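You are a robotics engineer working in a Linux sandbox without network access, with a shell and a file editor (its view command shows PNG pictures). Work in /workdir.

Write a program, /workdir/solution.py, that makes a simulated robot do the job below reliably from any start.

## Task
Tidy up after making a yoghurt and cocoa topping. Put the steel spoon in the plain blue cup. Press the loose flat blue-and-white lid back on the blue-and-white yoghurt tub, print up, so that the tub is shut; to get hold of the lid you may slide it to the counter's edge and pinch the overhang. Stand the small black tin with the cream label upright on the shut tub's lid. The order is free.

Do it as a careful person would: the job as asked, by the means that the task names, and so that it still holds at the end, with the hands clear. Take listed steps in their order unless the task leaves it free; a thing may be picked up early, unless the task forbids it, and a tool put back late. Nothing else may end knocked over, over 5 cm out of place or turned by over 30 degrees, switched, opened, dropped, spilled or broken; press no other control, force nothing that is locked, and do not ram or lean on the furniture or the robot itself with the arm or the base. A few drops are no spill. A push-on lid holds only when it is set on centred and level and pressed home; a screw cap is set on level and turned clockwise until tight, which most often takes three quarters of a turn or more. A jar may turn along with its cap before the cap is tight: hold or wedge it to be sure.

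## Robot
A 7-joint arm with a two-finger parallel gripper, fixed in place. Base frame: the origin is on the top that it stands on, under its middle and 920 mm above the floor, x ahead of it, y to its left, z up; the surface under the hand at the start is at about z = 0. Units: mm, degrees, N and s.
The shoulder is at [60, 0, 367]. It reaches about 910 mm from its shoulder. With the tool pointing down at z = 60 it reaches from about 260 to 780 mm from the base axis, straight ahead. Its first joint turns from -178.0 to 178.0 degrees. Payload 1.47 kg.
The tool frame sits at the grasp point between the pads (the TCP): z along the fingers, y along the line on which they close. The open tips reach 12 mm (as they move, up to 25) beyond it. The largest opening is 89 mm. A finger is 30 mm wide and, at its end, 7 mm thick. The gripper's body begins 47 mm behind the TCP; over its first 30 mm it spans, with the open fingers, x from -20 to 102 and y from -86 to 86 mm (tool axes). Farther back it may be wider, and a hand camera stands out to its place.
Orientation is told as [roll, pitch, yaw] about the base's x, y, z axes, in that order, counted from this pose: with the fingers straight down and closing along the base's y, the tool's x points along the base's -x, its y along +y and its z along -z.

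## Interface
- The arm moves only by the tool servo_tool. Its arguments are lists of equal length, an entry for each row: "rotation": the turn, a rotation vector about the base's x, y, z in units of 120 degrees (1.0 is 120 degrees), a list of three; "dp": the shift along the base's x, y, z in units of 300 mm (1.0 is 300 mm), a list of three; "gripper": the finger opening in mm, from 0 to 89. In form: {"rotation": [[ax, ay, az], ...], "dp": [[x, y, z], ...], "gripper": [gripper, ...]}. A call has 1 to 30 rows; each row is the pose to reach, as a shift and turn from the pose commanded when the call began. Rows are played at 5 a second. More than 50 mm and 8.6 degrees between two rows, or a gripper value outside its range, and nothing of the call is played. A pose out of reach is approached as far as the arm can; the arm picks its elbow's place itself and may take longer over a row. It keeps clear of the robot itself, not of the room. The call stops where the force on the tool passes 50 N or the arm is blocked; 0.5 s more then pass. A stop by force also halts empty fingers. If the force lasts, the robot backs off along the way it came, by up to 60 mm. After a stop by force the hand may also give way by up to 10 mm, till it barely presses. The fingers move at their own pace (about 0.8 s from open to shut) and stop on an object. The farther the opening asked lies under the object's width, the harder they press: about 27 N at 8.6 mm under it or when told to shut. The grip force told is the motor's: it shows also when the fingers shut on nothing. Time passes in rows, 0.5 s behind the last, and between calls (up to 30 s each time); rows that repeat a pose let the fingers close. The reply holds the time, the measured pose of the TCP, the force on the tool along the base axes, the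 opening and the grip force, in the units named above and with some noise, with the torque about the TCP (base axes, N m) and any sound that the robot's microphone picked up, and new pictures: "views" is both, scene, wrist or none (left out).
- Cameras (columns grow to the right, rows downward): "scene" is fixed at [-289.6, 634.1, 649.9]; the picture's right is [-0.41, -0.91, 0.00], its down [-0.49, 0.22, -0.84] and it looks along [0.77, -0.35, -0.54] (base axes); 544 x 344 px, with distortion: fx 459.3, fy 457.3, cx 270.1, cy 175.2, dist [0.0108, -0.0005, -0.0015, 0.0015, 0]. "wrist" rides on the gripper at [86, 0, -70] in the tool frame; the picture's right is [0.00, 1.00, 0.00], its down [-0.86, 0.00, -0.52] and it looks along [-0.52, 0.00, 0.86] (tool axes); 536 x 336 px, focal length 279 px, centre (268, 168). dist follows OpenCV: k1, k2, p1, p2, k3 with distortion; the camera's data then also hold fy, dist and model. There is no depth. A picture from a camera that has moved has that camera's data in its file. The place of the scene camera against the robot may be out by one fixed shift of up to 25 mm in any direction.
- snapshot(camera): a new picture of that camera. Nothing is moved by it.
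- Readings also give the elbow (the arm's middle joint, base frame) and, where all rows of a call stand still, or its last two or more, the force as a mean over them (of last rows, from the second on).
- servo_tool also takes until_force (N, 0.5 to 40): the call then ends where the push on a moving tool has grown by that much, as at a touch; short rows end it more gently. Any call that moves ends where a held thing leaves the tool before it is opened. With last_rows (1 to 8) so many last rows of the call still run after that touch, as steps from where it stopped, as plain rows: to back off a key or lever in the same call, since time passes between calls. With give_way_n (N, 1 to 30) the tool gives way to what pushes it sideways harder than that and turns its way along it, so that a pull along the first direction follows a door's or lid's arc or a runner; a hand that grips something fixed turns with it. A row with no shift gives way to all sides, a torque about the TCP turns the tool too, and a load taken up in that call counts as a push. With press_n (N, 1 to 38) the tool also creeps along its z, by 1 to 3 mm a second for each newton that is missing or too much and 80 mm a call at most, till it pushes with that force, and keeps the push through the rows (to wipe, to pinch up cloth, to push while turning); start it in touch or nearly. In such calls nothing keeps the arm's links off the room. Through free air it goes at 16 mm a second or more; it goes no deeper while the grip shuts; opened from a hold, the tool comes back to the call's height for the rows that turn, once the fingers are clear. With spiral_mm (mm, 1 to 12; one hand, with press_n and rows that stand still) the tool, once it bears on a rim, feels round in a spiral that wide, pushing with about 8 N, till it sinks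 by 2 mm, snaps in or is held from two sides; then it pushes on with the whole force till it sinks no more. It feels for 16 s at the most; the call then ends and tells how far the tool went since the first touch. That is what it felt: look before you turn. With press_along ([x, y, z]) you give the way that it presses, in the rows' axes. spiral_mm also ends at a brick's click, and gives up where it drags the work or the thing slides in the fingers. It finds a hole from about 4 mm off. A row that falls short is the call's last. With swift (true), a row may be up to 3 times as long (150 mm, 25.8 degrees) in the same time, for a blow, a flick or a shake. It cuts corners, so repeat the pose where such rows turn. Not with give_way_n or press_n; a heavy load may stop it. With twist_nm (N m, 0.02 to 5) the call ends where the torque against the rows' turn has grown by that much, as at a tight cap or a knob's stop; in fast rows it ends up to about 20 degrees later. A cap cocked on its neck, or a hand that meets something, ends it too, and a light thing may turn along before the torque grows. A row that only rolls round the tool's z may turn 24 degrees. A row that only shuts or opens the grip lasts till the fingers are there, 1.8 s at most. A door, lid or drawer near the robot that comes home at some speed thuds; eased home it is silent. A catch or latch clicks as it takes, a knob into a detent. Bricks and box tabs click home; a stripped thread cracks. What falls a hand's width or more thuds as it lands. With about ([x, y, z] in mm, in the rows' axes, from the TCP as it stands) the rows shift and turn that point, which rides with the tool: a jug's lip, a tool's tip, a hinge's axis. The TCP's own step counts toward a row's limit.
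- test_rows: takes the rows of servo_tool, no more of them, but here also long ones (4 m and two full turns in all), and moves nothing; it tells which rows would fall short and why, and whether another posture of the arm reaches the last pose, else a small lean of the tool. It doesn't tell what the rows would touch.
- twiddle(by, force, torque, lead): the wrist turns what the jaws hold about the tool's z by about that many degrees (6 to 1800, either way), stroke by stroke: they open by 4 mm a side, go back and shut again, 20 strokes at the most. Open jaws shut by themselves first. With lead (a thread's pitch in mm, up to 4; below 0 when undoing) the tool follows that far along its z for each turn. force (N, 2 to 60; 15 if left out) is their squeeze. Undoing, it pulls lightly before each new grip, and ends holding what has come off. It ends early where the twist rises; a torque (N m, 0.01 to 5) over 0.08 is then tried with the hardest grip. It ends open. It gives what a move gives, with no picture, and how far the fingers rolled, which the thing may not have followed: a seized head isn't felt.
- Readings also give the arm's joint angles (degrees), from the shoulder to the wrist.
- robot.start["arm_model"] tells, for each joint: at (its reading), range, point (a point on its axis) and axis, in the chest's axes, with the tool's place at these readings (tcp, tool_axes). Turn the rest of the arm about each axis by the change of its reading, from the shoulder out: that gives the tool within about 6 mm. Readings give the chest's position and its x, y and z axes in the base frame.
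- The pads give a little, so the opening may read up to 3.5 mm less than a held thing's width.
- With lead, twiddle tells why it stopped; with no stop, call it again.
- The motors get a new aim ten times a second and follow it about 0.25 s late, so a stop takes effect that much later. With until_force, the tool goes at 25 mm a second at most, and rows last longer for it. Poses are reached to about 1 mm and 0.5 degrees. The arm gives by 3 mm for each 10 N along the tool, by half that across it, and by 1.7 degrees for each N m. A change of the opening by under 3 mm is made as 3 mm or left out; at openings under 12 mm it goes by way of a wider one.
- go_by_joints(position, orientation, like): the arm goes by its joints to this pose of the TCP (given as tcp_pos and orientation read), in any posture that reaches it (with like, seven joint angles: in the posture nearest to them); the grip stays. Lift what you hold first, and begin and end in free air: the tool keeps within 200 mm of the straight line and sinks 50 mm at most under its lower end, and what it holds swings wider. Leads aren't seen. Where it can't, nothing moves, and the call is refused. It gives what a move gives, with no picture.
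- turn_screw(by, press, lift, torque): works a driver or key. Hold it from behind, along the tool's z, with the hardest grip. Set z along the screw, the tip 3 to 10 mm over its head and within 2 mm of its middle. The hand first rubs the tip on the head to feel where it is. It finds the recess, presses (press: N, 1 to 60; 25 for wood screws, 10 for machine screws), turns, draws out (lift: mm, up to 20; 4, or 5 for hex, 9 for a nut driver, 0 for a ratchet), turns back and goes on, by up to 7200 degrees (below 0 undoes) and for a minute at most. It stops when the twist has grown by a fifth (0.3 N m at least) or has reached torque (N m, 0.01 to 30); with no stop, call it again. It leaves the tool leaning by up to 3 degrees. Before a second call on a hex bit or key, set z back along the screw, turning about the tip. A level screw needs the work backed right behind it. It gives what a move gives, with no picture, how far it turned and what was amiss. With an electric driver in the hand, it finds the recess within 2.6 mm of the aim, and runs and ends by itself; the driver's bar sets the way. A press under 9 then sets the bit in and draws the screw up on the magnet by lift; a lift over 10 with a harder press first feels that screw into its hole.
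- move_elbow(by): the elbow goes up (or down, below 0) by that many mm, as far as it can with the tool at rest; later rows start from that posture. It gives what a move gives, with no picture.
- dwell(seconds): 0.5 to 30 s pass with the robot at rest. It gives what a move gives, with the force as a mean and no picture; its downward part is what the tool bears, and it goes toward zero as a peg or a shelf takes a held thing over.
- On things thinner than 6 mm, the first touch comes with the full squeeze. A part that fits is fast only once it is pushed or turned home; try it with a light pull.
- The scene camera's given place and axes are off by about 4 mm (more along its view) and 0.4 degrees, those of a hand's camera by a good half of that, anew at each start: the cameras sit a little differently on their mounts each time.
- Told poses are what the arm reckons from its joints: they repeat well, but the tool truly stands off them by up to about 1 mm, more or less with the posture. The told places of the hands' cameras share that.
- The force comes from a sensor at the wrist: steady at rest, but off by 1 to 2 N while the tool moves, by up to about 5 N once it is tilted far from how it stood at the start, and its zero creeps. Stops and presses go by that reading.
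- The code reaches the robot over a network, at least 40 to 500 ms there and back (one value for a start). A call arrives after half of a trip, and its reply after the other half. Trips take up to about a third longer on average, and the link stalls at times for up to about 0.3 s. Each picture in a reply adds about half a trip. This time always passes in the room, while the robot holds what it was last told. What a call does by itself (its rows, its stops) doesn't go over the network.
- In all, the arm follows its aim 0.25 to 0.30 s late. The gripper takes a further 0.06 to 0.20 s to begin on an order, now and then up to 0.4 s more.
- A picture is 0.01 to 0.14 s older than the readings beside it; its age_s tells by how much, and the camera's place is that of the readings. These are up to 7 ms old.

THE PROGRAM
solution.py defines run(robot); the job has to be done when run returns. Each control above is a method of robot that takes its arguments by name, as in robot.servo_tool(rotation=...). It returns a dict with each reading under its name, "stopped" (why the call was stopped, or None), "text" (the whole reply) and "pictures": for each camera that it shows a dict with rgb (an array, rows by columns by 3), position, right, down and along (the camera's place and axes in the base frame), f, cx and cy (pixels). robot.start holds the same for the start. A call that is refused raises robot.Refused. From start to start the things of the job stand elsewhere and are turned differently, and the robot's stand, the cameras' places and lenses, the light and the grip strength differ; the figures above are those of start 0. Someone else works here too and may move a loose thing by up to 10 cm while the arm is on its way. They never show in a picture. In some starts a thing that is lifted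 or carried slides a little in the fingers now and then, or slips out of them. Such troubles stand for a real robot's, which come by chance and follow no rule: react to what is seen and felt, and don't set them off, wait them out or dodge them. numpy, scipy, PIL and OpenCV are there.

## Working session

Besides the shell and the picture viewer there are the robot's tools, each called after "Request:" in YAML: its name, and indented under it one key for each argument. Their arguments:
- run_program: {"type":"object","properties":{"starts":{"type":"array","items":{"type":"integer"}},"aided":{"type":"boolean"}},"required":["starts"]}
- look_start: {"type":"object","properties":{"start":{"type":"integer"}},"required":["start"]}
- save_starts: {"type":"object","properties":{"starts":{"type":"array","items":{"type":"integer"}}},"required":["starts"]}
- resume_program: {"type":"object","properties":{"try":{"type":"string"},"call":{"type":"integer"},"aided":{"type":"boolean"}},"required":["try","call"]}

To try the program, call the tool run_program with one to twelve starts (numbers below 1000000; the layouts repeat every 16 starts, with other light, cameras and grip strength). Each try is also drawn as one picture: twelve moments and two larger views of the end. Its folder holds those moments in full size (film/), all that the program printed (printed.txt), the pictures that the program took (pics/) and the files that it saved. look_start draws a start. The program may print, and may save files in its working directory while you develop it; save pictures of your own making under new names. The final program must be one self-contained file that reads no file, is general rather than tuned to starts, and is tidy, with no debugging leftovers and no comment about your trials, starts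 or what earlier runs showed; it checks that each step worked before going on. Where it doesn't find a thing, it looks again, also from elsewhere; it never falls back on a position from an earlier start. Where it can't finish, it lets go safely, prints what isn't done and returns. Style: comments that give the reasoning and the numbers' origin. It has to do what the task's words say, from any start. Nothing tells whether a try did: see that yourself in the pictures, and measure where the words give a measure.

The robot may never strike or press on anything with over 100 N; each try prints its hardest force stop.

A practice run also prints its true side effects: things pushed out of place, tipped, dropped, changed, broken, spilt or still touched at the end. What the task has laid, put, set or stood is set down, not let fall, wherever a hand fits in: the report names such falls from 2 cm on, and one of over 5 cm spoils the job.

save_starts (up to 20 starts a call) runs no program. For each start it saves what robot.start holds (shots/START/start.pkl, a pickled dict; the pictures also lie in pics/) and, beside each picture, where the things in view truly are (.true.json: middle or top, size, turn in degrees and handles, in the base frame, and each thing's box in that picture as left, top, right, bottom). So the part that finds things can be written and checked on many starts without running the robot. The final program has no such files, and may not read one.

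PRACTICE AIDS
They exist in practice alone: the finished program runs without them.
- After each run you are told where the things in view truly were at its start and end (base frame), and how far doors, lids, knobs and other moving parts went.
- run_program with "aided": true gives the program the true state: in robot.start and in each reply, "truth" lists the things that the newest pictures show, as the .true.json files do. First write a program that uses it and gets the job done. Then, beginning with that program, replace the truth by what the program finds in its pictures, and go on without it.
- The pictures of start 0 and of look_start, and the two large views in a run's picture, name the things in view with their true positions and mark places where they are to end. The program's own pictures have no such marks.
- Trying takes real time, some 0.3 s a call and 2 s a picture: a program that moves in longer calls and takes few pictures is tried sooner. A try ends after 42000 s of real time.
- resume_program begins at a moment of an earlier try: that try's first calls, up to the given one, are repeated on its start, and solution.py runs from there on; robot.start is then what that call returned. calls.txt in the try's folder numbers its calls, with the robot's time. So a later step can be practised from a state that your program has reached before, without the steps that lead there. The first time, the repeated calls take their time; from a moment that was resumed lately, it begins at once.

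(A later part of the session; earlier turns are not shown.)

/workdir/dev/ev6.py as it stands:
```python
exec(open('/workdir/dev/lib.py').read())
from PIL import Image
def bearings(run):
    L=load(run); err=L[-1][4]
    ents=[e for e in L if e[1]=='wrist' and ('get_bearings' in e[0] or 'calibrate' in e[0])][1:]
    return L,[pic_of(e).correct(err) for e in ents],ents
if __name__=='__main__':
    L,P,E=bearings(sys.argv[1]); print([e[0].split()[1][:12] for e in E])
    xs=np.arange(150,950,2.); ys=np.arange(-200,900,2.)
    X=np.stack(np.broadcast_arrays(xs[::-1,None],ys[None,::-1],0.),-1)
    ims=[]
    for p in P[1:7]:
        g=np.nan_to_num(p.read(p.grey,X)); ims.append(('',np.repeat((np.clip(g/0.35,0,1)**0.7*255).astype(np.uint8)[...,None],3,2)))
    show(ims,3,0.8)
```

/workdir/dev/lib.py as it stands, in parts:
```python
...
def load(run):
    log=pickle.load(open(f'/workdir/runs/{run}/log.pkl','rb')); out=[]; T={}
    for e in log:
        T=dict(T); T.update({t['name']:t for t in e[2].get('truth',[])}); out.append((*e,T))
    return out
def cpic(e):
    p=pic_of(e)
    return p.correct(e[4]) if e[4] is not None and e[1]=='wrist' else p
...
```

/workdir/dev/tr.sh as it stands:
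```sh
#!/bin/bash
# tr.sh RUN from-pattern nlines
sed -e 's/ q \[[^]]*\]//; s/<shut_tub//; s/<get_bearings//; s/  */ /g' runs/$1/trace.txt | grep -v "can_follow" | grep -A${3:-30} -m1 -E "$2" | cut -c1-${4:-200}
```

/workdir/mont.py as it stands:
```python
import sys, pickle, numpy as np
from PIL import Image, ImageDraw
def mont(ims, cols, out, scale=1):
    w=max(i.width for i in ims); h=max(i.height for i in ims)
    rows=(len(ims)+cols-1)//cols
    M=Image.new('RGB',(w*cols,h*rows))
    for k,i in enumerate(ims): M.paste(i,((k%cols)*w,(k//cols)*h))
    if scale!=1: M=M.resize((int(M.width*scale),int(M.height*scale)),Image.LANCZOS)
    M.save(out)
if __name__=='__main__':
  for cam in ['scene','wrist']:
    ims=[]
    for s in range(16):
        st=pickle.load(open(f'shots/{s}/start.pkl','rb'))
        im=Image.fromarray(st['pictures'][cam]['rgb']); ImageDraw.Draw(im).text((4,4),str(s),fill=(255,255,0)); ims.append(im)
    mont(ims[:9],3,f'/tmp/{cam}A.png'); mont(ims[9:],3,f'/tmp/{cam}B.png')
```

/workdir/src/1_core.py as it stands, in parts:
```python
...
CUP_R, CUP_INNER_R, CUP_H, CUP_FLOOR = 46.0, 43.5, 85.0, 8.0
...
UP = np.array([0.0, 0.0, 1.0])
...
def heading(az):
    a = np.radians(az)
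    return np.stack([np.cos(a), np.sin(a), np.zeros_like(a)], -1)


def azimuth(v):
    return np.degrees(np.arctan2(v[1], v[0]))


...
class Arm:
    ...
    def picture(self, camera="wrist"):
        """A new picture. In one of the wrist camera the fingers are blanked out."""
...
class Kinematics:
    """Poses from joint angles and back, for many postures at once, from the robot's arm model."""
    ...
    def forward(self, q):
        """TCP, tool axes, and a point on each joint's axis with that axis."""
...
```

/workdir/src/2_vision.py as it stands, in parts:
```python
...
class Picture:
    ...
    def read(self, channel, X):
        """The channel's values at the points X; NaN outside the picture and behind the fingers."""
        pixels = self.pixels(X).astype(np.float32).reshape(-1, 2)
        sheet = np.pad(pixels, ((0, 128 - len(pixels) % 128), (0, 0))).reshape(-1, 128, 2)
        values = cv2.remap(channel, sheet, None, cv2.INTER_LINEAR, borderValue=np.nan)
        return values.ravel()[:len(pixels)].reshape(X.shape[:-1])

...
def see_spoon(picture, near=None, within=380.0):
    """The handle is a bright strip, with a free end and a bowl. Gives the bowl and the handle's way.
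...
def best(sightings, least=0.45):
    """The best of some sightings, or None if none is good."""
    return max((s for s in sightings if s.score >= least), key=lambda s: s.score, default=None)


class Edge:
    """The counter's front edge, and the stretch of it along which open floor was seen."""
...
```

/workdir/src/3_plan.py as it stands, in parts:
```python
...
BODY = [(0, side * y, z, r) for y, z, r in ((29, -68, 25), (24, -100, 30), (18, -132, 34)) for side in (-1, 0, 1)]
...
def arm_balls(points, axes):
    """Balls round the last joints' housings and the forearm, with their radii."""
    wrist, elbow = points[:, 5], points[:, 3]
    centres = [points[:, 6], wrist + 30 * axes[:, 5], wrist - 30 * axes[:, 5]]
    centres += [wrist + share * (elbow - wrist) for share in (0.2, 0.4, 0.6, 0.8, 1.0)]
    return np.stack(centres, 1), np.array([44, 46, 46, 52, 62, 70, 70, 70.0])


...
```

View /tmp/a.png

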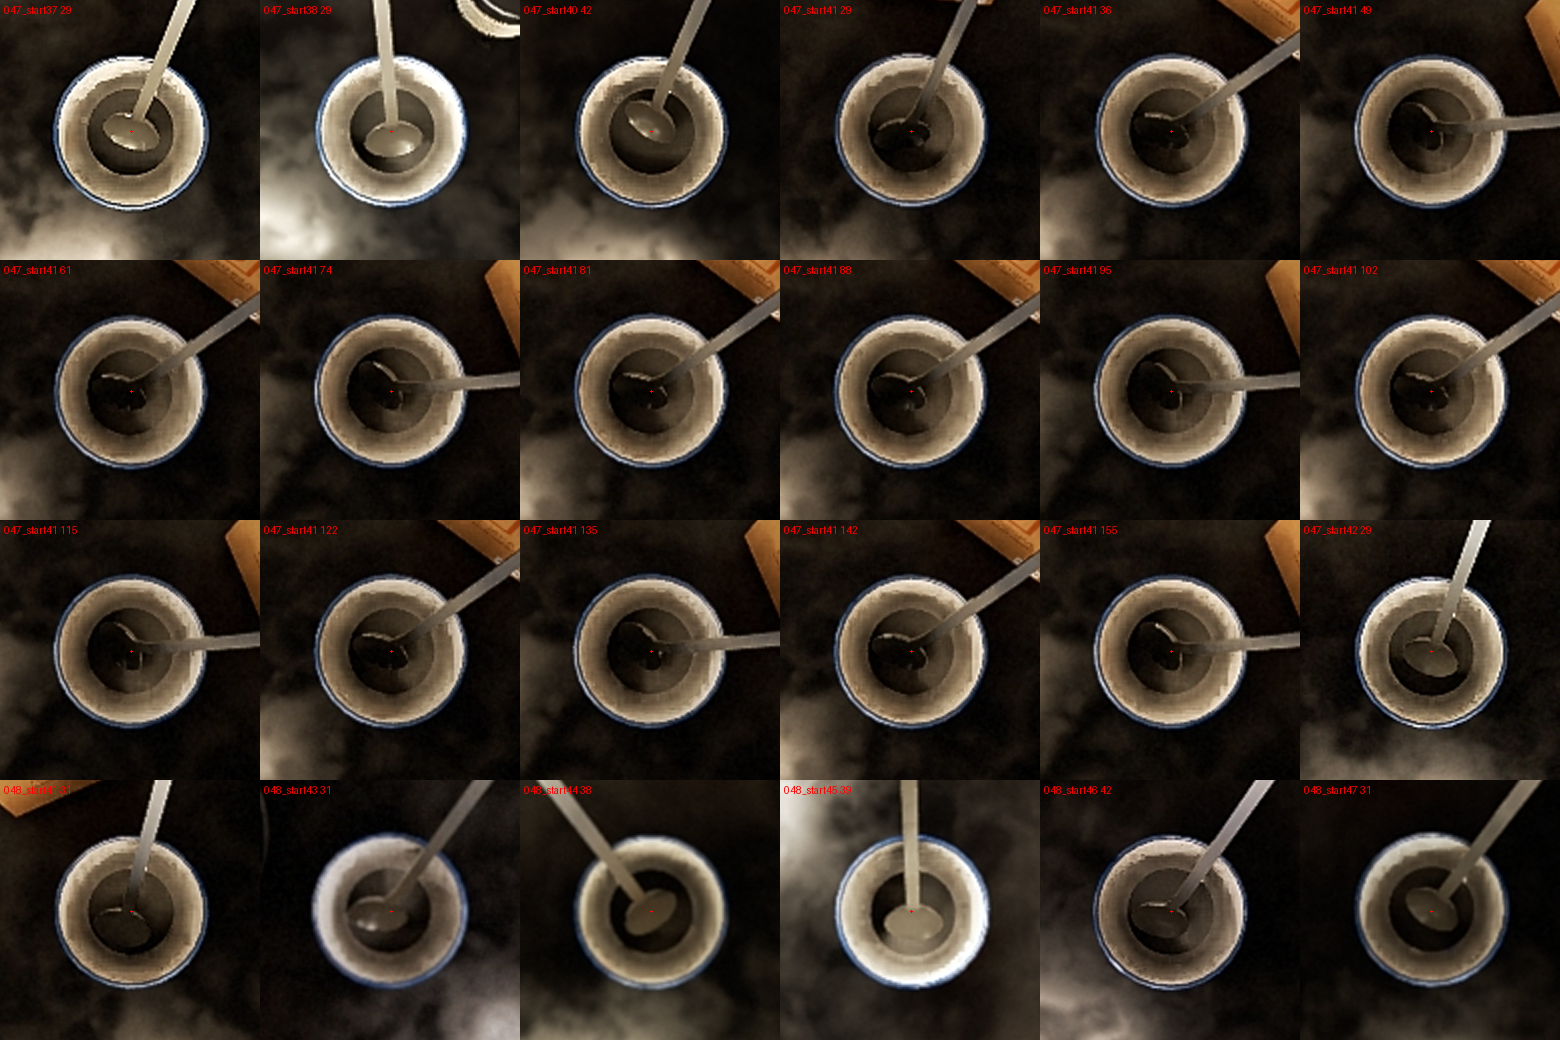

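```bash
cd /workdir && cat > /tmp/s.py <<'E'
exec(open('/workdir/dev/lib.py').read())
data=pickle.load(open('/workdir/dev/incup.pkl','rb'))
def sc(picture,cup):
    ways, out = heading(np.arange(360.0))[:, None], np.arange(-20, 31, 2)[:, None]
    A=[];B=[]
    for slope in (1.2, 1.5, 1.9):
        line = cup + (CUP_R + out) * ways + slope * out * UP
        left, middle, right = (np.array([picture.read(channel, line + aside * np.cross(UP, ways))
                                         for channel in (np.sqrt(picture.grey), picture.blue / 2)]) for aside in (-7.5, 0, 7.5))
        so = np.nan_to_num(np.sqrt(np.maximum(((middle - left) * (middle - right)).sum(0), 0)))
        A.append(np.percentile(so[:,out[:,0]>=4], 35, axis=1)); B.append(so[:,out[:,0]<0].mean(1))
    return np.array(A),np.array(B)
for r,i,e,cup,inside in data:
    pic=cpic(e); A,B=sc(pic,cup.p); k=np.unravel_index(A.argmax(),A.shape); J=np.minimum(A,2*B)
    sp=best(see_spoon(pic),0)
    print(r,i,inside,'out %.2f in %.3f inmax %.3f joint %.3f'%(A[k],B[k],B.max(),J.max()),'spoon %.2f'%(sp.score if sp else 0))
E
python /tmp/s.py | sort -k3,3 -k11,11n
```

```text
048_start45 35 False out 0.03 in 0.023 inmax 0.062 joint 0.030 spoon 0.65
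047_start37 25 False out 0.03 in 0.029 inmax 0.090 joint 0.033 spoon 0.97
048_start45 27 False out 0.03 in 0.024 inmax 0.051 joint 0.034 spoon 0.91
047_start33 25 False out 0.04 in 0.038 inmax 0.072 joint 0.035 spoon 0.45
048_start44 26 False out 0.03 in 0.038 inmax 0.043 joint 0.035 spoon 0.96
033_start35 23 False out 0.04 in 0.034 inmax 0.052 joint 0.036 spoon 0.99
033_start37 42 False out 0.04 in 0.016 inmax 0.098 joint 0.036 spoon 0.94
048_start38 36 False out 0.20 in 0.018 inmax 0.060 joint 0.036 spoon 1.00
033_start35 33 False out 0.04 in 0.038 inmax 0.047 joint 0.037 spoon 0.99
048_start47 27 False out 0.04 in 0.035 inmax 0.062 joint 0.038 spoon 0.47
047_start38 25 False out 0.04 in 0.019 inmax 0.068 joint 0.039 spoon 0.98
047_start40 38 False out 0.05 in 0.014 inmax 0.065 joint 0.040 spoon 0.70
048_start43 27 False out 0.05 in 0.017 inmax 0.045 joint 0.040 spoon 0.47
048_start38 27 False out 0.04 in 0.030 inmax 0.068 joint 0.041 spoon 0.93
048_start44 34 False out 0.04 in 0.023 inmax 0.060 joint 0.041 spoon 0.68
033_start38 24 False out 0.04 in 0.021 inmax 0.079 joint 0.043 spoon 0.96
048_start38 35 False out 0.20 in 0.024 inmax 0.066 joint 0.050 spoon 1.00
048_start46 27 False out 0.05 in 0.014 inmax 0.053 joint 0.050 spoon 0.98
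033_start33 51 False out 0.05 in 0.032 inmax 0.057 joint 0.052 spoon 0.22
048_start46 38 False out 0.11 in 0.015 inmax 0.059 joint 0.053 spoon 0.90
033_start36 24 False out 0.06 in 0.030 inmax 0.042 joint 0.055 spoon 0.38
047_start42 25 False out 0.05 in 0.038 inmax 0.081 joint 0.055 spoon 1.00
048_start46 35 False out 0.11 in 0.028 inmax 0.055 joint 0.055 spoon 0.92
033_start33 29 False out 0.06 in 0.030 inmax 0.057 joint 0.056 spoon 0.48
033_start39 24 False out 0.06 in 0.039 inmax 0.049 joint 0.057 spoon 0.94
047_start41 25 False out 0.08 in 0.025 inmax 0.049 joint 0.058 spoon 0.29
048_start46 36 False out 0.10 in 0.016 inmax 0.052 joint 0.058 spoon 0.89
033_start39 32 False out 0.06 in 0.040 inmax 0.049 joint 0.060 spoon 0.59
048_start41 27 False out 0.07 in 0.036 inmax 0.058 joint 0.071 spoon 0.30
048_start47 37 True out 0.45 in 0.068 inmax 0.071 joint 0.143 spoon 0.41
048_start41 37 True out 0.65 in 0.075 inmax 0.085 joint 0.151 spoon 0.00
047_start41 61 True out 0.47 in 0.076 inmax 0.082 joint 0.164 spoon 0.00
033_start35 37 True out 0.49 in 0.078 inmax 0.088 joint 0.177 spoon 0.30
047_start41 122 True out 0.47 in 0.082 inmax 0.090 joint 0.180 spoon 0.00
047_start42 29 True out 0.70 in 0.061 inmax 0.091 joint 0.182 spoon 0.00
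047_start41 88 True out 0.48 in 0.074 inmax 0.092 joint 0.183 spoon 0.00
047_start41 95 True out 0.48 in 0.086 inmax 0.091 joint 0.183 spoon 0.25
048_start41 31 True out 0.67 in 0.078 inmax 0.091 joint 0.183 spoon 0.56
047_start33 29 True out 0.36 in 0.072 inmax 0.097 joint 0.184 spoon 0.33
047_start41 81 True out 0.49 in 0.086 inmax 0.093 joint 0.185 spoon 0.00
047_start41 102 True out 0.48 in 0.088 inmax 0.093 joint 0.186 spoon 0.00
047_start41 36 True out 0.49 in 0.080 inmax 0.095 joint 0.190 spoon 0.00
047_start41 135 True out 0.49 in 0.099 inmax 0.099 joint 0.197 spoon 0.25
047_start41 74 True out 0.49 in 0.095 inmax 0.099 joint 0.199 spoon 0.24
047_start41 49 True out 0.50 in 0.097 inmax 0.101 joint 0.202 spoon 0.25
033_start36 28 True out 0.60 in 0.080 inmax 0.104 joint 0.203 spoon 0.41
048_start47 31 True out 0.50 in 0.093 inmax 0.102 joint 0.203 spoon 0.59
047_start41 142 True out 0.48 in 0.097 inmax 0.102 joint 0.204 spoon 0.00
047_start41 155 True out 0.51 in 0.101 inmax 0.102 joint 0.205 spoon 0.24
047_start41 115 True out 0.49 in 0.102 inmax 0.103 joint 0.207 spoon 0.24
047_start41 29 True out 0.52 in 0.087 inmax 0.111 joint 0.213 spoon 0.42
047_start38 29 True out 0.56 in 0.106 inmax 0.110 joint 0.220 spoon 0.53
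048_start43 31 True out 0.31 in 0.102 inmax 0.128 joint 0.229 spoon 0.46
048_start46 43 True out 0.65 in 0.099 inmax 0.114 joint 0.229 spoon 0.38
033_start38 28 True out 0.57 in 0.097 inmax 0.119 joint 0.238 spoon 0.55
048_start44 38 True out 0.45 in 0.121 inmax 0.121 joint 0.242 spoon 0.00
033_start33 55 True out 0.39 in 0.119 inmax 0.126 joint 0.251 spoon 0.43
048_start44 39 True out 0.45 in 0.116 inmax 0.125 joint 0.251 spoon 0.00
048_start43 37 True out 0.32 in 0.130 inmax 0.148 joint 0.274 spoon 0.39
048_start46 42 True out 0.64 in 0.140 inmax 0.142 joint 0.284 spoon 0.33
047_start40 42 True out 0.51 in 0.138 inmax 0.144 joint 0.289 spoon 0.42
033_start39 37 True out 0.60 in 0.133 inmax 0.148 joint 0.296 spoon 0.00
047_start37 29 True out 0.69 in 0.137 inmax 0.152 joint 0.304 spoon 0.47
033_start37 46 True out 0.66 in 0.142 inmax 0.161 joint 0.322 spoon 0.46
048_start45 39 True out 0.41 in 0.181 inmax 0.201 joint 0.388 spoon 0.50
048_start45 40 True out 0.43 in 0.185 inmax 0.201 joint 0.392 spoon 0.47
```

```bash
cd /workdir && for r in 048_start44 048_start45 048_start46 033_start33; do echo == $r; dev/tr.sh $r "plans the spoon" 20 210; done
```

```text
== 048_start44
 plans the spoon [(39.1, [0, 260]), (40.7, [0, 330]), (45.0, [-6, 260]), (45.3, [6, 260])] [-58. 19. -0. 104. 0. 57. 32.] cam [-0.21 -1.33 -1.13 0.11 -0.12 -0.06]
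111 jump<stow_spoon t 271.1 [349.8, -456.0, 309.4] F [-0.1, 0.1, 0.3] w 88.8 
112 grip<stow_spoon t 273.2 [349.9, -455.8, 309.8] F [0.0, 0.1, 0.4] w 30.4 
114 move<visit<stow_spoon t 276.0 [350.3, -455.0, 169.3] F [0.0, -0.2, 0.6] w 30.4 
115 glance<stow_spoon PIC 28 
 seen spoon [ 350.8 -362.3 6. ] 1.00 err [-0.2 -1.3]
116 move<visit<stow_spoon t 279.0 [349.2, -465.9, 52.2] F [0.0, -0.2, 0.5] w 30.4 
117 feel<stow_spoon t 283.1 [350.4, -465.2, 24.9] F [-0.1, 0.2, 1.0] w 30.4 stopped in row 15: the force on the tool changed by as much 
118 move<visit<stow_spoon t 284.2 [350.1, -465.0, 25.9] F [-0.1, 0.0, 0.4] w 30.4 
119 grip<take<stow_spoon t 285.9 [350.3, -465.2, 25.7] F [-0.1, 0.0, 0.3] w 4.0 [cupping spoon [ 351 -428 7] tilt 1 yaw 90.0]
120 move<visit<stow_spoon t 289.6 [350.5, -465.2, 260.7] F [-0.1, 0.3, -0.1] w 4.0 [cupping spoon [ 351 -428 242] tilt 1 yaw 89.0]
122 move<visit<carry<stow_spoon t 295.9 [437.2, -148.5, 261.6] F [0.4, 0.5, 0.1] w 4.0 stopped in row 20: the arm was blocked (hand on something ou {'the wrist leant on something, up to 53 N': '', 'hardest pres
 RECOVER <run_path>.Trouble: stopped in row 20: the arm was blocked (hand on something outside); the commanded pose is now the measured one
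123 move<leave<recover t 300.6 [350.4, -465.5, 259.5] F [-0.1, 0.2, 0.0] w 4.0 {'hardest press of base, trunk or arm so far': '45 N'} [cupping spoon [ 350 -428 240] tilt 3 yaw 90.0]
124 feel<leave<recover t 307.5 [349.7, -465.4, 200.2] F [0.0, -0.1, 0.1] w 4.0 {'hardest press of base, trunk or arm so far': '45 N'} [cupping spoon [ 350 -428 181] tilt 3 yaw 90.0]
125 feel<leave<recover t 314.4 [350.6, -464.5, 139.9] F [-0.1, -0.1, 0.2] w 4.0 {'hardest press of base, trunk or arm so far': '45 N'} [cupping spoon [ 351 -427 120] tilt 3 yaw 90.0]
126 feel<leave<recover t 321.2 [350.2, -466.3, 79.2] F [0.0, 0.1, 0.2] w 4.0 {'hardest press of base, trunk or arm so far': '45 N'} [cupping spoon [ 351 -428 60] tilt 3 yaw 90.0]
127 feel<leave<recover t 327.6 [351.0, -465.6, 27.6] F [0.0, -0.6, 2.7] w 4.0 {'hardest press of base, trunk or arm so far': '45 N'} [cupping spoon [ 351 -428 9] tilt 1 yaw 90.0]
128 grip<leave<recover t 329.2 [350.5, -464.9, 26.8] F [-0.1, 0.2, 0.6] w 30.0 {'hardest press of base, trunk or arm so far': '45 N'} [cupping spoon [ 350 -427 7] tilt 0 yaw 90.0]
129 move<leave<recover t 330.6 [350.3, -465.0, 52.1] F [0.2, 0.0, 0.8] w 30.0 {'hardest press of base, trunk or arm so far': '45 N'} 
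130 move<leave<recover t 332.9 [349.8, -456.5, 169.2] F [-0.3, -0.1, 0.5] w 30.0 {'hardest press of base, trunk or arm so far': '45 N'} 
== 048_start45
 plans the spoon [(39.1, [0, 260]), (40.3, [0, 330]), (45.1, [6, 260]), (45.2, [-6, 260])] [ 50. 6. 0. 121. -0. 53. -40.] cam [ 0.28 0.95 0.39 0.15 -0.26 -0.02]
109 jump<stow_spoon t 235.6 [370.2, 355.6, 309.9] F [0.7, -0.1, 0.4] w 88.8 
110 grip<stow_spoon t 237.5 [370.1, 355.7, 310.0] F [0.6, -0.3, 0.3] w 30.5 
112 move<visit<stow_spoon t 239.9 [370.7, 356.2, 169.0] F [0.7, -0.3, 0.4] w 30.5 
113 glance<stow_spoon PIC 29 
 seen spoon [370. 263.7 6. ] 1.00 err [-0. 1.7]
114 move<visit<stow_spoon t 242.3 [370.2, 366.5, 52.3] F [0.6, -0.2, 0.5] w 30.5 [cupping spoon [338 235 7] tilt 0 yaw -95.0]
115 feel<stow_spoon t 246.3 [370.5, 367.4, 25.0] F [0.1, -0.8, 0.7] w 30.5 stopped in row 15: the force on the tool changed by as much 
116 move<visit<stow_spoon t 247.2 [370.5, 367.5, 26.1] F [0.2, -0.4, 0.2] w 30.5 
117 grip<take<stow_spoon t 248.7 [370.5, 367.4, 26.1] F [0.4, -0.3, 0.3] w 0.0 
 RECOVER <run_path>.Trouble: the fingers did not close on the spoon
118 move<leave<recover t 252.6 [354.0, 348.1, 309.5] F [0.6, -0.3, 0.3] w 0.0 
119 jump<view<find<tin_on_tub<stand_tin t 254.7 [715.9, 413.3, 315.6] F [0.4, -0.5, 0.6] w 0.0 
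120 grip<view<find<tin_on_tub<stand_tin t 256.8 [715.9, 413.4, 315.7] F [1.0, -0.3, 0.2] w 88.8 
121 view<find<tin_on_tub<stand_tin PIC 30 
 seen tin [747.2 430.9 115. ] 1.00 err [ 0.2 -0.1]
122 jump<view<find<stand_tin t 261.2 [428.1, 624.6, 316.3] F [0.8, -0.5, 0.5] w 88.8 
123 view<find<stand_tin PIC 31 
 seen lid [448.2 656.8 113. ] 1.00 err [ 0.2 -0.2]
 plans the tin [(37.6, [-14.0, 66.0, 235.0]), (37.7, [-14.0, 66.0, 235.0]), (37.8, [-14.0, 66.0, 235.0]), (38.3, [-14.0, 60.0, 235.0])] [ 45. 58. -2. 65. -83. 51. 113.] cam [ 0.28 0.95 0.39 0.15 -0.26 -0.02]
124 jump<stand_tin t 270.5 [630.0, 460.1, 310.0] F [0.9, -0.5, 1.0] w 88.8 
== 048_start46
 plans the spoon [(38.9, [0, 260]), (40.4, [0, 330]), (44.9, [-6, 260]), (45.0, [6, 260])] [ 1. 15. -0. 109. 0. 56. 126.] cam [-0.95 -2.08 4.1 0.12 -0.46 -0.02]
109 jump<stow_spoon t 217.1 [594.3, 12.6, 310.5] F [-0.3, -0.1, -0.3] w 88.3 
110 grip<stow_spoon t 218.9 [594.4, 12.5, 309.9] F [-0.4, -0.2, -0.3] w 30.4 
112 move<visit<stow_spoon t 221.3 [593.9, 12.1, 169.9] F [-0.4, -0.6, -0.4] w 30.4 
113 glance<stow_spoon PIC 29 
 seen spoon [648.8 87.5 6. ] 1.00 err [-0.6 -1.4]
114 move<visit<stow_spoon t 223.6 [590.5, 3.9, 52.1] F [-0.4, -0.2, -0.6] w 30.4 [cupping spoon [642 3 7] tilt 1 yaw 35.0]
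115 feel<stow_spoon t 227.5 [588.4, 4.1, 24.9] F [-0.4, -0.6, 0.3] w 30.4 stopped in row 15: the force on the tool changed by as much [cupping spoon [657 -12 7] tilt 0 yaw 25.0]
116 move<visit<stow_spoon t 228.3 [587.6, 3.2, 25.7] F [-0.7, -0.4, -0.3] w 30.4 
117 grip<take<stow_spoon t 229.8 [588.0, 3.3, 25.8] F [-0.5, -0.2, -0.4] w 0.0 
 RECOVER <run_path>.Trouble: the fingers did not close on the spoon
118 move<leave<recover t 233.6 [562.5, 4.0, 310.2] F [-0.2, -0.3, -0.2] w 0.0 
119 jump<view<find<tin_on_tub<stand_tin t 235.8 [699.8, -137.9, 316.1] F [-1.4, 0.7, 0.8] w 0.0 
120 grip<view<find<tin_on_tub<stand_tin t 237.7 [699.7, -137.6, 315.9] F [-1.5, 0.7, 0.8] w 89.0 
121 view<find<tin_on_tub<stand_tin PIC 30 
 seen tin [ 727.2 -163.5 115. ] 1.00 err [-0.8 -0.5]
122 jump<view<find<stand_tin t 242.1 [800.3, 250.7, 316.1] F [-2.2, -0.7, 0.7] w 89.0 
123 view<find<stand_tin PIC 31 
 seen lid [836.5 261.1 113. ] 1.00 err [-0.5 -0.9]
 plans the tin [(34.7, [-59.0, 66.0, 235.0]), (35.0, [-69.0, 66.0, 235.0]), (35.5, [-59.0, 66.0, 280.0]), (36.0, [-69.0, 66.0, 280.0])] [ 5. 35. -5. 102. -92. 51. 132.] cam [-0.95 -2.08 4.1 0.12 -0.46 -0.02]
124 jump<stand_tin t 249.9 [665.3, -59.6, 309.8] F [-1.9, 2.3, 2.1] w 89.0 
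== 033_start33
 plans the spoon [(66.0, [0, 260]), (66.5, [-6, 260]), (67.5, [0, 330]), (68.0, [-6, 330])] [ 47. 7. 0. 120. -0. 53. -160.] cam [ 1.44 -0.35 -1.89 0.08 -0.21 0.16]
179 jump<stow_spoon t 339.0 [398.1, 357.8, 310.3] F [0.2, -0.2, 0.0] w 88.8 
180 grip<stow_spoon t 341.0 [397.8, 358.1, 310.1] F [-0.1, -0.1, -0.1] w 30.0 
182 move<visit<stow_spoon t 342.9 [397.1, 358.6, 169.7] F [0.4, -0.1, 0.0] w 30.0 
183 glance<stow_spoon PIC 31 
 seen spoon [480.7 400.1 6. ] 1.00 err [-1. -1.3]
184 move<visit<stow_spoon t 344.9 [389.7, 353.0, 52.1] F [0.7, 0.0, 0.0] w 30.0 [cupping spoon [424 325 7] tilt 0 yaw 12.0]
185 feel<stow_spoon t 348.8 [388.9, 353.5, 25.0] F [0.4, -0.1, 0.5] w 30.0 stopped in row 15: the force on the tool changed by as much [cupping spoon [424 311 7] tilt 0 yaw 10.0]
186 move<visit<stow_spoon t 349.7 [388.7, 353.2, 26.0] F [0.4, -0.6, 0.0] w 30.0 
187 grip<take<stow_spoon t 351.5 [388.7, 353.0, 26.0] F [-0.1, -0.4, -0.2] w 0.0 
 RECOVER <run_path>.Trouble: the fingers did not close on the spoon
188 move<leave<recover t 354.2 [372.0, 335.0, 310.0] F [0.3, -0.6, -0.3] w 0.0 
 RECOVER <run_path>.Trouble: the tub is not shut
189 jump<view<find t 357.2 [442.5, 472.1, 315.2] F [0.3, -0.3, -0.1] w 0.0 
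190 grip<view<find t 359.4 [442.6, 472.0, 316.1] F [0.1, -0.1, -0.2] w 88.8 
191 view<find PIC 32 
 seen cup [612.8 501.1 85. ] 0.92 err [ 0.8 -0.9]
 seen spoon [490.1 316.2 6. ] 0.90 err [ 0.1 -6.5]
192 jump<view<survey<find t 364.6 [346.3, 704.6, 391.5] F [0.5, -0.1, -0.3] w 88.8 
193 view<survey<find PIC 33 
194 jump<view<survey<find t 366.4 [561.1, 669.8, 389.4] F [0.5, -0.2, -0.4] w 88.8 
```

```bash
cd /workdir && grep -E "^12[12] " runs/048_start44/trace.txt | cut -c1-900; ls runs/048_start44 runs/048_start44/film; cat runs/048_start44/printed.txt; grep -A22 "plans the spoon" runs/048_start44/trace.txt | tail -24 | cut -c1-200; cat dev/ev7.py
```

```text
121 can_follow<carry<stow_spoon every row is in reach
122 move<visit<carry<stow_spoon t 295.9 [437.2, -148.5, 261.6] F [0.4, 0.5, 0.1] w 4.0 q [-16  11  21 125 -51  83 143] stopped in row 20: the arm was blocked (hand on something ou {'the wrist leant on something, up to 53 N': '', 'hardest press of base, trunk or arm so far': '45 N'}  [cupping spoon [ 439 -143  220] tilt 58 yaw 67.0]
runs/048_start44:
calls.txt
film
film.png
log.pkl
pics
printed.txt
solution.py
trace.txt

runs/048_start44/film:
00_0s.png
01_14s.png
02_65s.png
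03_92s.png
04_117s.png
05_141s.png
06_177s.png
07_211s.png
08_273s.png
09_328s.png
10_410s.png
11_466s.png
stow_spoon: stopped in row 20: the arm was blocked (hand on something outside); the commanded pose is now the measured one
All is done.
--
    plans the spoon [(38.0, [0, 260]), (39.6, [0, 330]), (43.8, [6, 260]), (44.2, [-6, 260])] [-58.  18.  -0. 105.   0.  57.  32.] cam [-0.21 -1.33 -1.13  0.11 -0.12 -0.06]
161 jump<stow_spoon t 409.9 [349.5, -454.7, 309.5] F [0.0, 0.0, 0.5] w 88.4 q [-55  14  -3 102   1  64  32]  {'hardest press of base, trunk or arm so far': '45 N'} 
162 grip<stow_spoon t 411.7 [349.4, -454.6, 309.5] F [0.0, 0.2, 0.6] w 29.7 q [-55  14  -3 102   1  64  32]  {'hardest press of base, trunk or arm so far': '45 N'} 
163 can_follow<stow_spoon every row is in reach
164 move<visit<stow_spoon t 414.6 [349.4, -454.7, 170.2] F [0.2, 0.2, 0.8] w 29.7 q [-57  25  -1 111   0  44  33]  {'hardest press of base, trunk or arm so far': '45 N'} 
165 glance<stow_spoon PIC 36 
    seen spoon [ 350.1 -361.6    6. ] 1.00 err [ 0.1 -1.6]
166 move<visit<stow_spoon t 417.5 [349.0, -464.6, 51.9] F [0.0, 0.2, 0.7] w 29.7 q [-58  41   0 109   0  30  32]  {'hardest press of base, trunk or arm so far': '45 N'} 
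167 feel<stow_spoon t 421.6 [349.2, -464.1, 25.0] F [0.0, 0.0, 0.6] w 29.7 q [-58  44   0 108   0  28  32] stopped in row 15: the force on the tool changed by as much  {'hardest press of base, trunk o
168 move<visit<stow_spoon t 422.7 [349.8, -464.6, 25.7] F [0.0, 0.2, 0.7] w 29.7 q [-58  44   0 108   0  28  32]  {'hardest press of base, trunk or arm so far': '45 N'} 
169 grip<take<stow_spoon t 424.6 [349.8, -464.7, 25.7] F [0.1, 0.4, 0.6] w 4.0 q [-58  44   0 108   0  28  32]  {'hardest press of base, trunk or arm so far': '45 N'} 
170 move<visit<stow_spoon t 428.2 [349.1, -464.8, 260.8] F [0.0, 0.3, 0.1] w 4.0 q [-56  18  -2 104   1  57  32]  {'hardest press of base, trunk or arm so far': '45 N'}  [cupping spoon [ 349 -427  242
171 can_follow<carry<stow_spoon every row is in reach
172 move<visit<carry<stow_spoon t 435.6 [380.5, -303.5, 259.4] F [0.0, -0.2, 0.1] w 4.0 q [ -79   26   17  105   34   88 -138]  {'hardest press of base, trunk or arm so far': '45 N'}  [cupping spoon [
173 move<visit<carry<stow_spoon t 437.0 [381.5, -301.1, 260.2] F [0.0, -0.1, -0.2] w 4.0 q [ -78   27   18  104   32   90 -140]  {'hardest press of base, trunk or arm so far': '45 N'}  [cupping spoon 
174 glance<stow_spoon PIC 37  [cupping spoon [ 378 -307  218] tilt 54 yaw -113.0]
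    seen cup [ 498.7 -251.6   85. ] 0.97 err [-0.3  0.4]
175 move<visit<stow_spoon t 440.7 [515.8, -210.5, 222.0] F [-0.1, -0.4, 0.1] w 3.6 q [ -66   32   24  106   41   73 -133]  {'hardest press of base, trunk or arm so far': '45 N'}  [cupping spoon [ 513 
176 feel<stow_spoon t 444.8 [513.4, -216.1, 146.5] F [-0.2, -0.4, 0.3] w 3.6 q [ -66   41   24  105   38   66 -137]  {'hardest press of base, trunk or arm so far': '45 N'}  [cupping spoon [ 511 -222  
177 feel<stow_spoon t 448.6 [513.5, -214.8, 120.8] F [-0.2, 0.2, 0.9] w 4.0 q [ -65   45   23  104   38   64 -139] stopped in row 15: the force on the tool changed by as much  {'hardest press of base,
178 grip<let_go<stow_spoon t 450.3 [513.5, -214.8, 120.8] F [-0.2, -0.1, 0.3] w 30.0 q [ -65   45   23  104   38   64 -139]  {'hardest press of base, trunk or arm so far': '45 N'}  [cupping spoon [ 51
179 move<leave<let_go<stow_spoon t 452.0 [499.1, -249.5, 147.6] F [-0.1, -0.3, 0.7] w 30.0 q [ -67   43   22  101   36   70 -137]  {'hardest press of base, trunk or arm so far': '45 N'} 
180 move<leave<let_go<stow_spoon t 454.9 [488.3, -276.5, 310.6] F [-0.1, -0.3, 0.3] w 30.0 q [ -71   30   23   93   36   89 -126]  {'hardest press of base, trunk or arm so far': '45 N'} 
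exec(open('/workdir/dev/ev6.py').read().split("if __name__")[0])
import time
ims=[]
for run in sys.argv[1:]:
    L,P,E=bearings(run); T=E[-1][5]; lid=np.array(T['lid']['centre']); ed=Edge(P,lid); T={**L[-1][5],**T}
    cyl=[]
    for n,z in (('lid',LID_H),('tub',TUB_H),('cup',CUP_H),('tin',KNOB_H),('spoon',6)):
        cyl+=shapes(n,Sighting(1,at(true_place(T,n),z),-heading(T['cupping spoon']['yaw']) if n=='spoon' else None))
    t0=time.time(); c=Clutter(ed)
    for p in P: c.add(p,cyl)
    t1=time.time(); c.update(); 
    im=np.zeros((*c.field.shape,3),np.uint8); im[c.bare]=(70,70,70); im[c.field<0]=(150,0,0); im[(~c.dark&(c.bright>=2)).all(0)]=(255,200,0)
    def px(X): return tuple(((np.array(X)-c.corner)@c.axes.T/3)[::-1].astype(int).tolist())
    for n,r in (('kettle lid',75),('dairy tub',45),('bean cup',45),('cocoa tin',37)):
        if n in T: cv2.circle(im,px(T[n]['centre']),int(r/3),(0,255,0),1)
    for n in ('coffee box','recipe block'):
        if n in T:
            t=T[n]; w=heading(t['yaw']); v=heading(t['yaw']+90); s=np.array(t['size'])/2
            cv2.polylines(im,[np.array([px(t['centre']+a*s[0]*w+b*s[1]*v) for a,b in ((1,1),(1,-1),(-1,-1),(-1,1))])],True,(0,255,255))
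    ims.append((run,im[::-1,::-1].copy()))
print(t1-t0,time.time()-t1)
show(ims,3,0.8)
```

```bash
cd /workdir && python dev/ev7.py 048_start44; cp /tmp/a.png /tmp/b.png; cat dev/showlog.py; python dev/showlog.py runs/048_start44 1,3,4,5,6,7,8,9,10 3 1
```

```text
1.9031047821044922 0.044210195541381836
import sys,pickle
sys.path.insert(0,'/workdir')
from mont import mont
from PIL import Image, ImageDraw
log=pickle.load(open(sys.argv[1]+'/log.pkl','rb'))
sel=[int(x) for x in sys.argv[2].split(',')] if len(sys.argv)>2 and sys.argv[2]!='all' else range(len(log))
ims=[]
for i in sel:
    tag,cam,r=log[i][:3]
    im=Image.fromarray(r['pictures'][cam]['rgb']); ImageDraw.Draw(im).text((4,4),f'{i} {tag}',fill=(255,255,0)); ims.append(im)
mont(ims,int(sys.argv[3]) if len(sys.argv)>3 else 3,'/tmp/a.png',float(sys.argv[4]) if len(sys.argv)>4 else 1)
```

View /tmp/a.png

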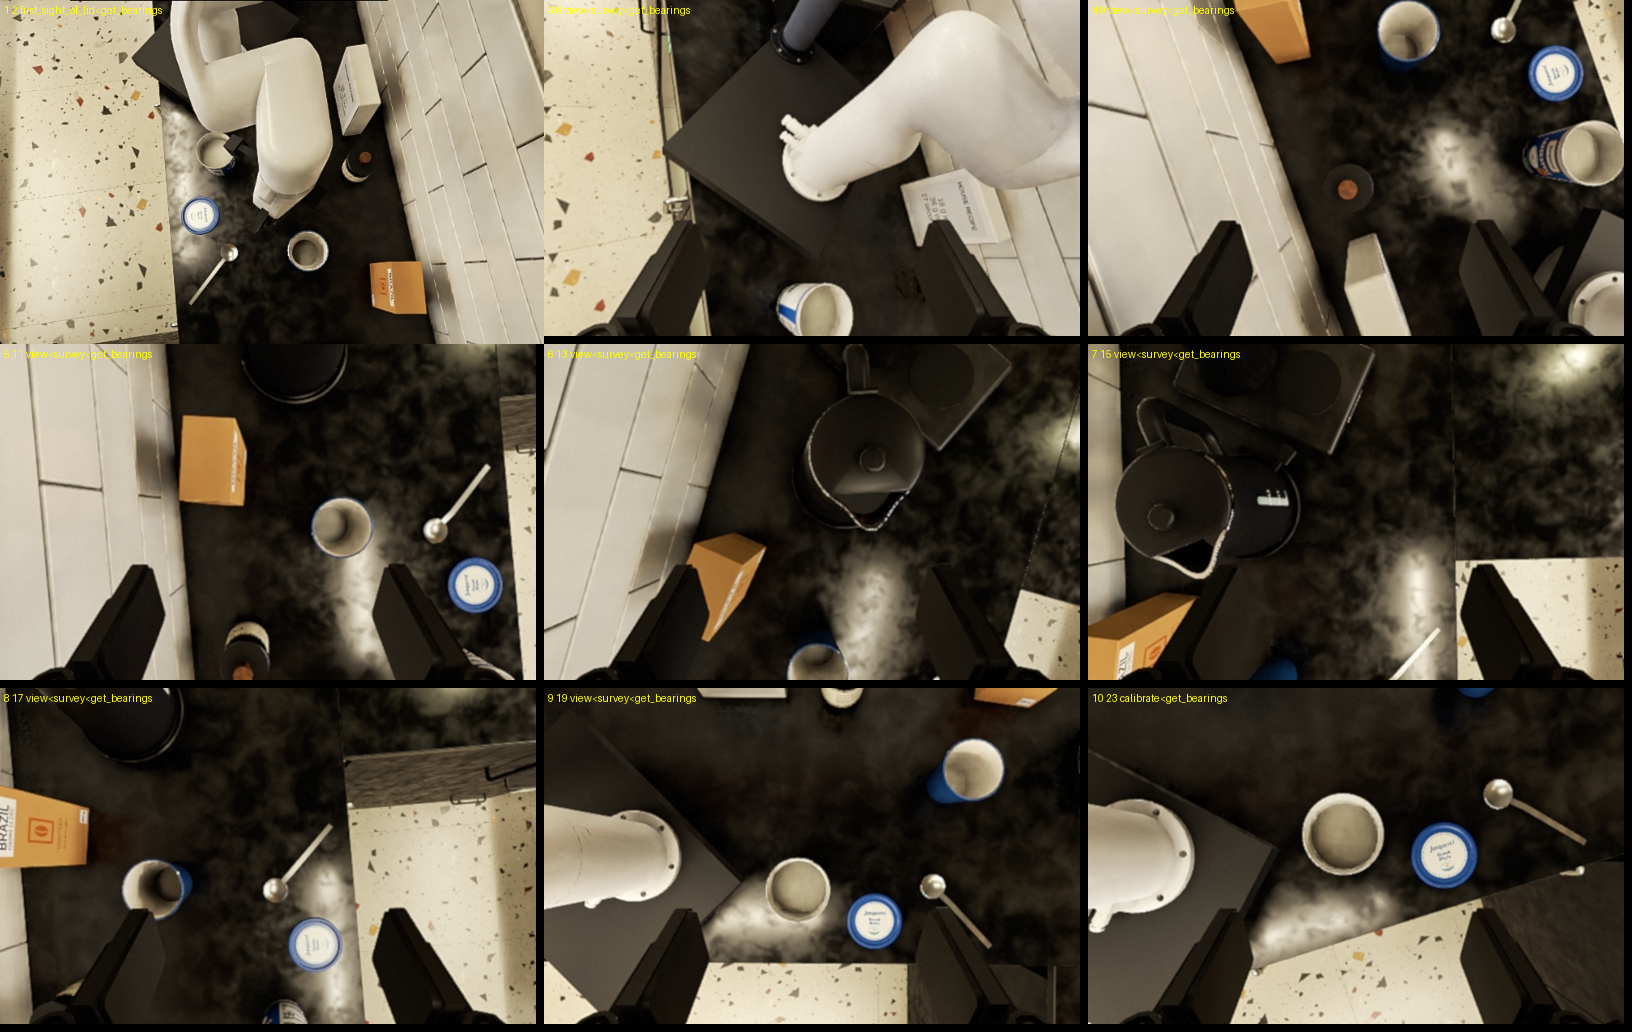

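View /tmp/b.png

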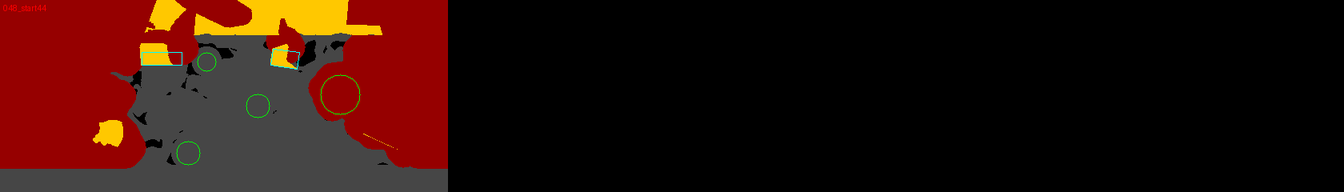

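```bash
cd /workdir && cat dev/ev6.py | head -20; cat > /tmp/s.py <<'E'
exec(open('/workdir/dev/ev6.py').read().split("if __name__")[0])
runs=['048_start44']+[os.path.basename(os.path.dirname(f)) for f in sorted(glob.glob('/workdir/runs/04[78]*/log.pkl'))]+[os.path.basename(os.path.dirname(f)) for f in sorted(glob.glob('/workdir/runs/033*/log.pkl'))]
for run in runs:
    try: L,P,E=bearings(run)
    except Exception as ex: print(run,ex); continue
    T=E[-1][5]; lid=np.array(T['lid']['centre']); ed=Edge(P,lid)
    ins=np.arange(450,760,3.0); X=ed.point+ins[:,None,None]*ed.inward+np.arange(-500,501,10)[:,None]*ed.along
    v=np.array([p.read(p.grey,X) for p in P if ed.inside(p.eye)<520]); prof=np.nanmedian(np.fmin.reduce(v),1)
    k=np.nanargmax(np.diff(prof)); print(run,'wall',ins[k],'grey',prof[[max(k-10,0),min(k+10,len(prof)-1)]].round(2),'floor %.2f'%ed.floor_grey,'base inside %.0f'%ed.inside(np.zeros(3)), 'inward az %.0f'%azimuth(ed.inward))
    if run=='048_start44':
        st=pickle.load(open(glob.glob('/workdir/shots/44/start.pkl')[0],'rb')) if glob.glob('/workdir/shots/44/start.pkl') else pickle.load(open(glob.glob('/workdir/shots/12/start.pkl')[0],'rb'))
        K=Kinematics(st); f=K.forward(np.radians([[-16,11,21,125,-51,83,143]])); c,r=arm_balls(*f[2:]); print(f[0],ed.inside(c[0])+r,c[0][:,2])
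E
python /tmp/s.py
```

```text
exec(open('/workdir/dev/lib.py').read())
from PIL import Image
def bearings(run):
    L=load(run); err=L[-1][4]
    ents=[e for e in L if e[1]=='wrist' and ('get_bearings' in e[0] or 'calibrate' in e[0])][1:]
    return L,[pic_of(e).correct(err) for e in ents],ents
if __name__=='__main__':
    L,P,E=bearings(sys.argv[1]); print([e[0].split()[1][:12] for e in E])
    xs=np.arange(150,950,2.); ys=np.arange(-200,900,2.)
    X=np.stack(np.broadcast_arrays(xs[::-1,None],ys[None,::-1],0.),-1)
    ims=[]
    for p in P[1:7]:
        g=np.nan_to_num(p.read(p.grey,X)); ims.append(('',np.repeat((np.clip(g/0.35,0,1)**0.7*255).astype(np.uint8)[...,None],3,2)))
    show(ims,3,0.8)
048_start44 wall 591.0 grey [0.09 0.55] floor 0.87 base inside 150 inward az 45
[[ 441.88767701 -146.1906758   265.48968427]] [514.64335164 539.10328071 538.45266175 498.02699848 461.27602574
 422.525053   375.77408026 329.02310752] [352.0046285  441.79153711 471.94316071 494.54771414 532.22807937
 569.90844461 607.58880984 645.26917507]
047_start33 wall 591.0 grey [0.11 0.63] floor 0.83 base inside -251 inward az -0
047_start37 wall 591.0 grey [0.14 0.7 ] floor 0.89 base inside -251 inward az -0
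047_start38 wall 591.0 grey [0.18 0.83] floor 0.97 base inside -250 inward az 0
047_start40 wall 591.0 grey [0.09 0.62] floor 0.85 base inside -249 inward az -45
047_start41 wall 591.0 grey [0.08 0.58] floor 0.80 base inside -250 inward az -45
047_start42 wall 591.0 grey [0.1  0.48] floor 0.82 base inside -249 inward az -45
048_start38 wall 591.0 grey [0.18 0.84] floor 0.97 base inside -250 inward az 0
048_start41 wall 591.0 grey [0.07 0.54] floor 0.80 base inside -250 inward az -45
048_start43 wall 591.0 grey [0.08 0.57] floor 0.86 base inside 150 inward az 90
048_start44 wall 591.0 grey [0.09 0.55] floor 0.87 base inside 150 inward az 45
[[ 441.88767701 -146.1906758   265.48968427]] [514.64335164 539.10328071 538.45266175 498.02699848 461.27602574
 422.525053   375.77408026 329.02310752] [352.0046285  441.79153711 471.94316071 494.54771414 532.22807937
 569.90844461 607.58880984 645.26917507]
048_start45 wall 591.0 grey [0.17 0.8 ] floor 0.97 base inside -251 inward az -0
048_start46 wall 741.0 grey [0.62 0.65] floor 0.79 base inside -250 inward az -45
048_start47 wall 591.0 grey [0.05 0.53] floor 0.80 base inside -250 inward az -45
033_start33 wall 591.0 grey [0.11 0.63] floor 0.83 base inside -251 inward az -0
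033_start35 wall 591.0 grey [0.09 0.65] floor 0.86 base inside -251 inward az -45
033_start36 wall 594.0 grey [0.08 0.56] floor 0.77 base inside -251 inward az -0
033_start37 wall 591.0 grey [0.14 0.71] floor 0.92 base inside -251 inward az -0
033_start38 wall 591.0 grey [0.19 0.86] floor 0.97 base inside -249 inward az -0
033_start39 wall 591.0 grey [0.14 0.76] floor 0.91 base inside -251 inward az 0
```

```bash
cd /workdir && cat > /tmp/s.py <<'E'
exec(open('/workdir/dev/ev6.py').read().split("if __name__")[0])
L,P,E=bearings('048_start44'); T=E[-1][5]; ed=Edge(P,np.array(T['lid']['centre']))
st=pickle.load(open(glob.glob('/workdir/shots/12/start.pkl')[0],'rb'))
K=Kinematics(st); f=K.forward(np.radians([[-16,11,21,125,-51,83,143]])); c,r=arm_balls(*f[2:]); np.set_printoptions(precision=1,suppress=True)
print(f[0],f[1]*10); print(c[0]); print(f[2][0]); B=np.array(BODY,float); X=f[0][0]+B[:,:3]@f[1][0].T; print(np.c_[X,ed.inside(X)+B[:,3]])
print(L[1][2]['pictures']['scene']['position'])
for n,t in L[-1][5].items(): print(n,t.get('centre'),t.get('size'))
E
python /tmp/s.py; ls runs/048_start44/film.png; grep -n "" runs/048_start44/calls.txt | sed -n 120,124p | cut -c1-600
```

```text
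[[ 441.9 -146.2  265.5]] [[[-2.3 -9.3 -3. ]
  [-5.3  3.7 -7.6]
  [ 8.2 -0.1 -5.8]]]
[[486.4 -32.3 352. ]
 [441.   44.8 441.8]
 [477.3   7.7 471.9]
 [400.3  18.8 494.5]
 [341.5  11.5 532.2]
 [282.7   4.1 569.9]
 [223.9  -3.3 607.6]
 [165.1 -10.6 645.3]]
[[ 59.9  -0.1 367. ]
 [ 59.9  -0.1 367. ]
 [113.6 -15.5 654.6]
 [165.1 -10.6 645.3]
 [459.1  26.2 456.9]
 [459.1  26.2 456.9]
 [486.4 -32.3 352. ]]
[[ 489.  -105.3  305.2  445.8]
 [ 462.1  -94.5  304.8  434.4]
 [ 435.2  -83.7  304.4  423.1]
 [ 493.9  -79.1  323.6  472.8]
 [ 471.6  -70.2  323.2  463.4]
 [ 449.4  -61.2  322.9  454. ]
 [ 497.8  -52.6  342.   498.4]
 [ 481.2  -45.8  341.7  491.3]
 [ 464.5  -39.1  341.5  484.3]
 [ 445.5 -132.5  389.3  391.8]
 [ 460.9  -94.9  375.2  420.3]
 [ 486.4  -53.7  285.4  473.4]
 [ 490.   -44.6  292.3  482.4]
 [ 473.4  -48.5  285.2  468. ]
 [ 477.   -39.4  292.1  476.9]
 [ 529.3  -38.   360.2  509.9]
 [ 492.5  -17.   363.7  526.8]
 [ 502.9    9.6  383.9  552.9]
 [ 513.3   36.3  404.1  579.1]]
[ 443.7 -334.2  974.1]
cupping spoon [512.0, -218.0, 76.0] [172.0, 36.0, 15.0]
bean cup [499.0, -252.0, 43.0] [92.0, 88.0, 85.0]
dairy tub [190.0, -195.0, 55.0] [90.0, 90.0, 109.0]
cocoa tin [189.0, -196.0, 155.0] [70.0, 70.0, 85.0]
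lid [190.0, -195.0, 108.0] [98.0, 98.0, 10.0]
cocoa tin lid [189.0, -196.0, 213.0] [74.0, 74.0, 30.0]
coffee box [695.0, -200.0, 85.0] [100.0, 62.0, 170.0]
recipe block [368.0, 127.0, 95.0] [150.0, 50.0, 190.0]
kettle lid [746.0, -441.0, 215.0] None
kettle [771.0, -453.0, 114.0] [219.0, 156.0, 196.0]
kettle base [743.0, -440.0, 12.0] [179.0, 179.0, 23.0]
kettle switch [752.0, -550.0, 38.0] None
runs/048_start44/film.png
120:120 290.1 s test_rows
121:121 295.9 s servo_tool
122:122 300.6 s servo_tool
123:123 307.5 s servo_tool
124:124 314.4 s servo_tool
```

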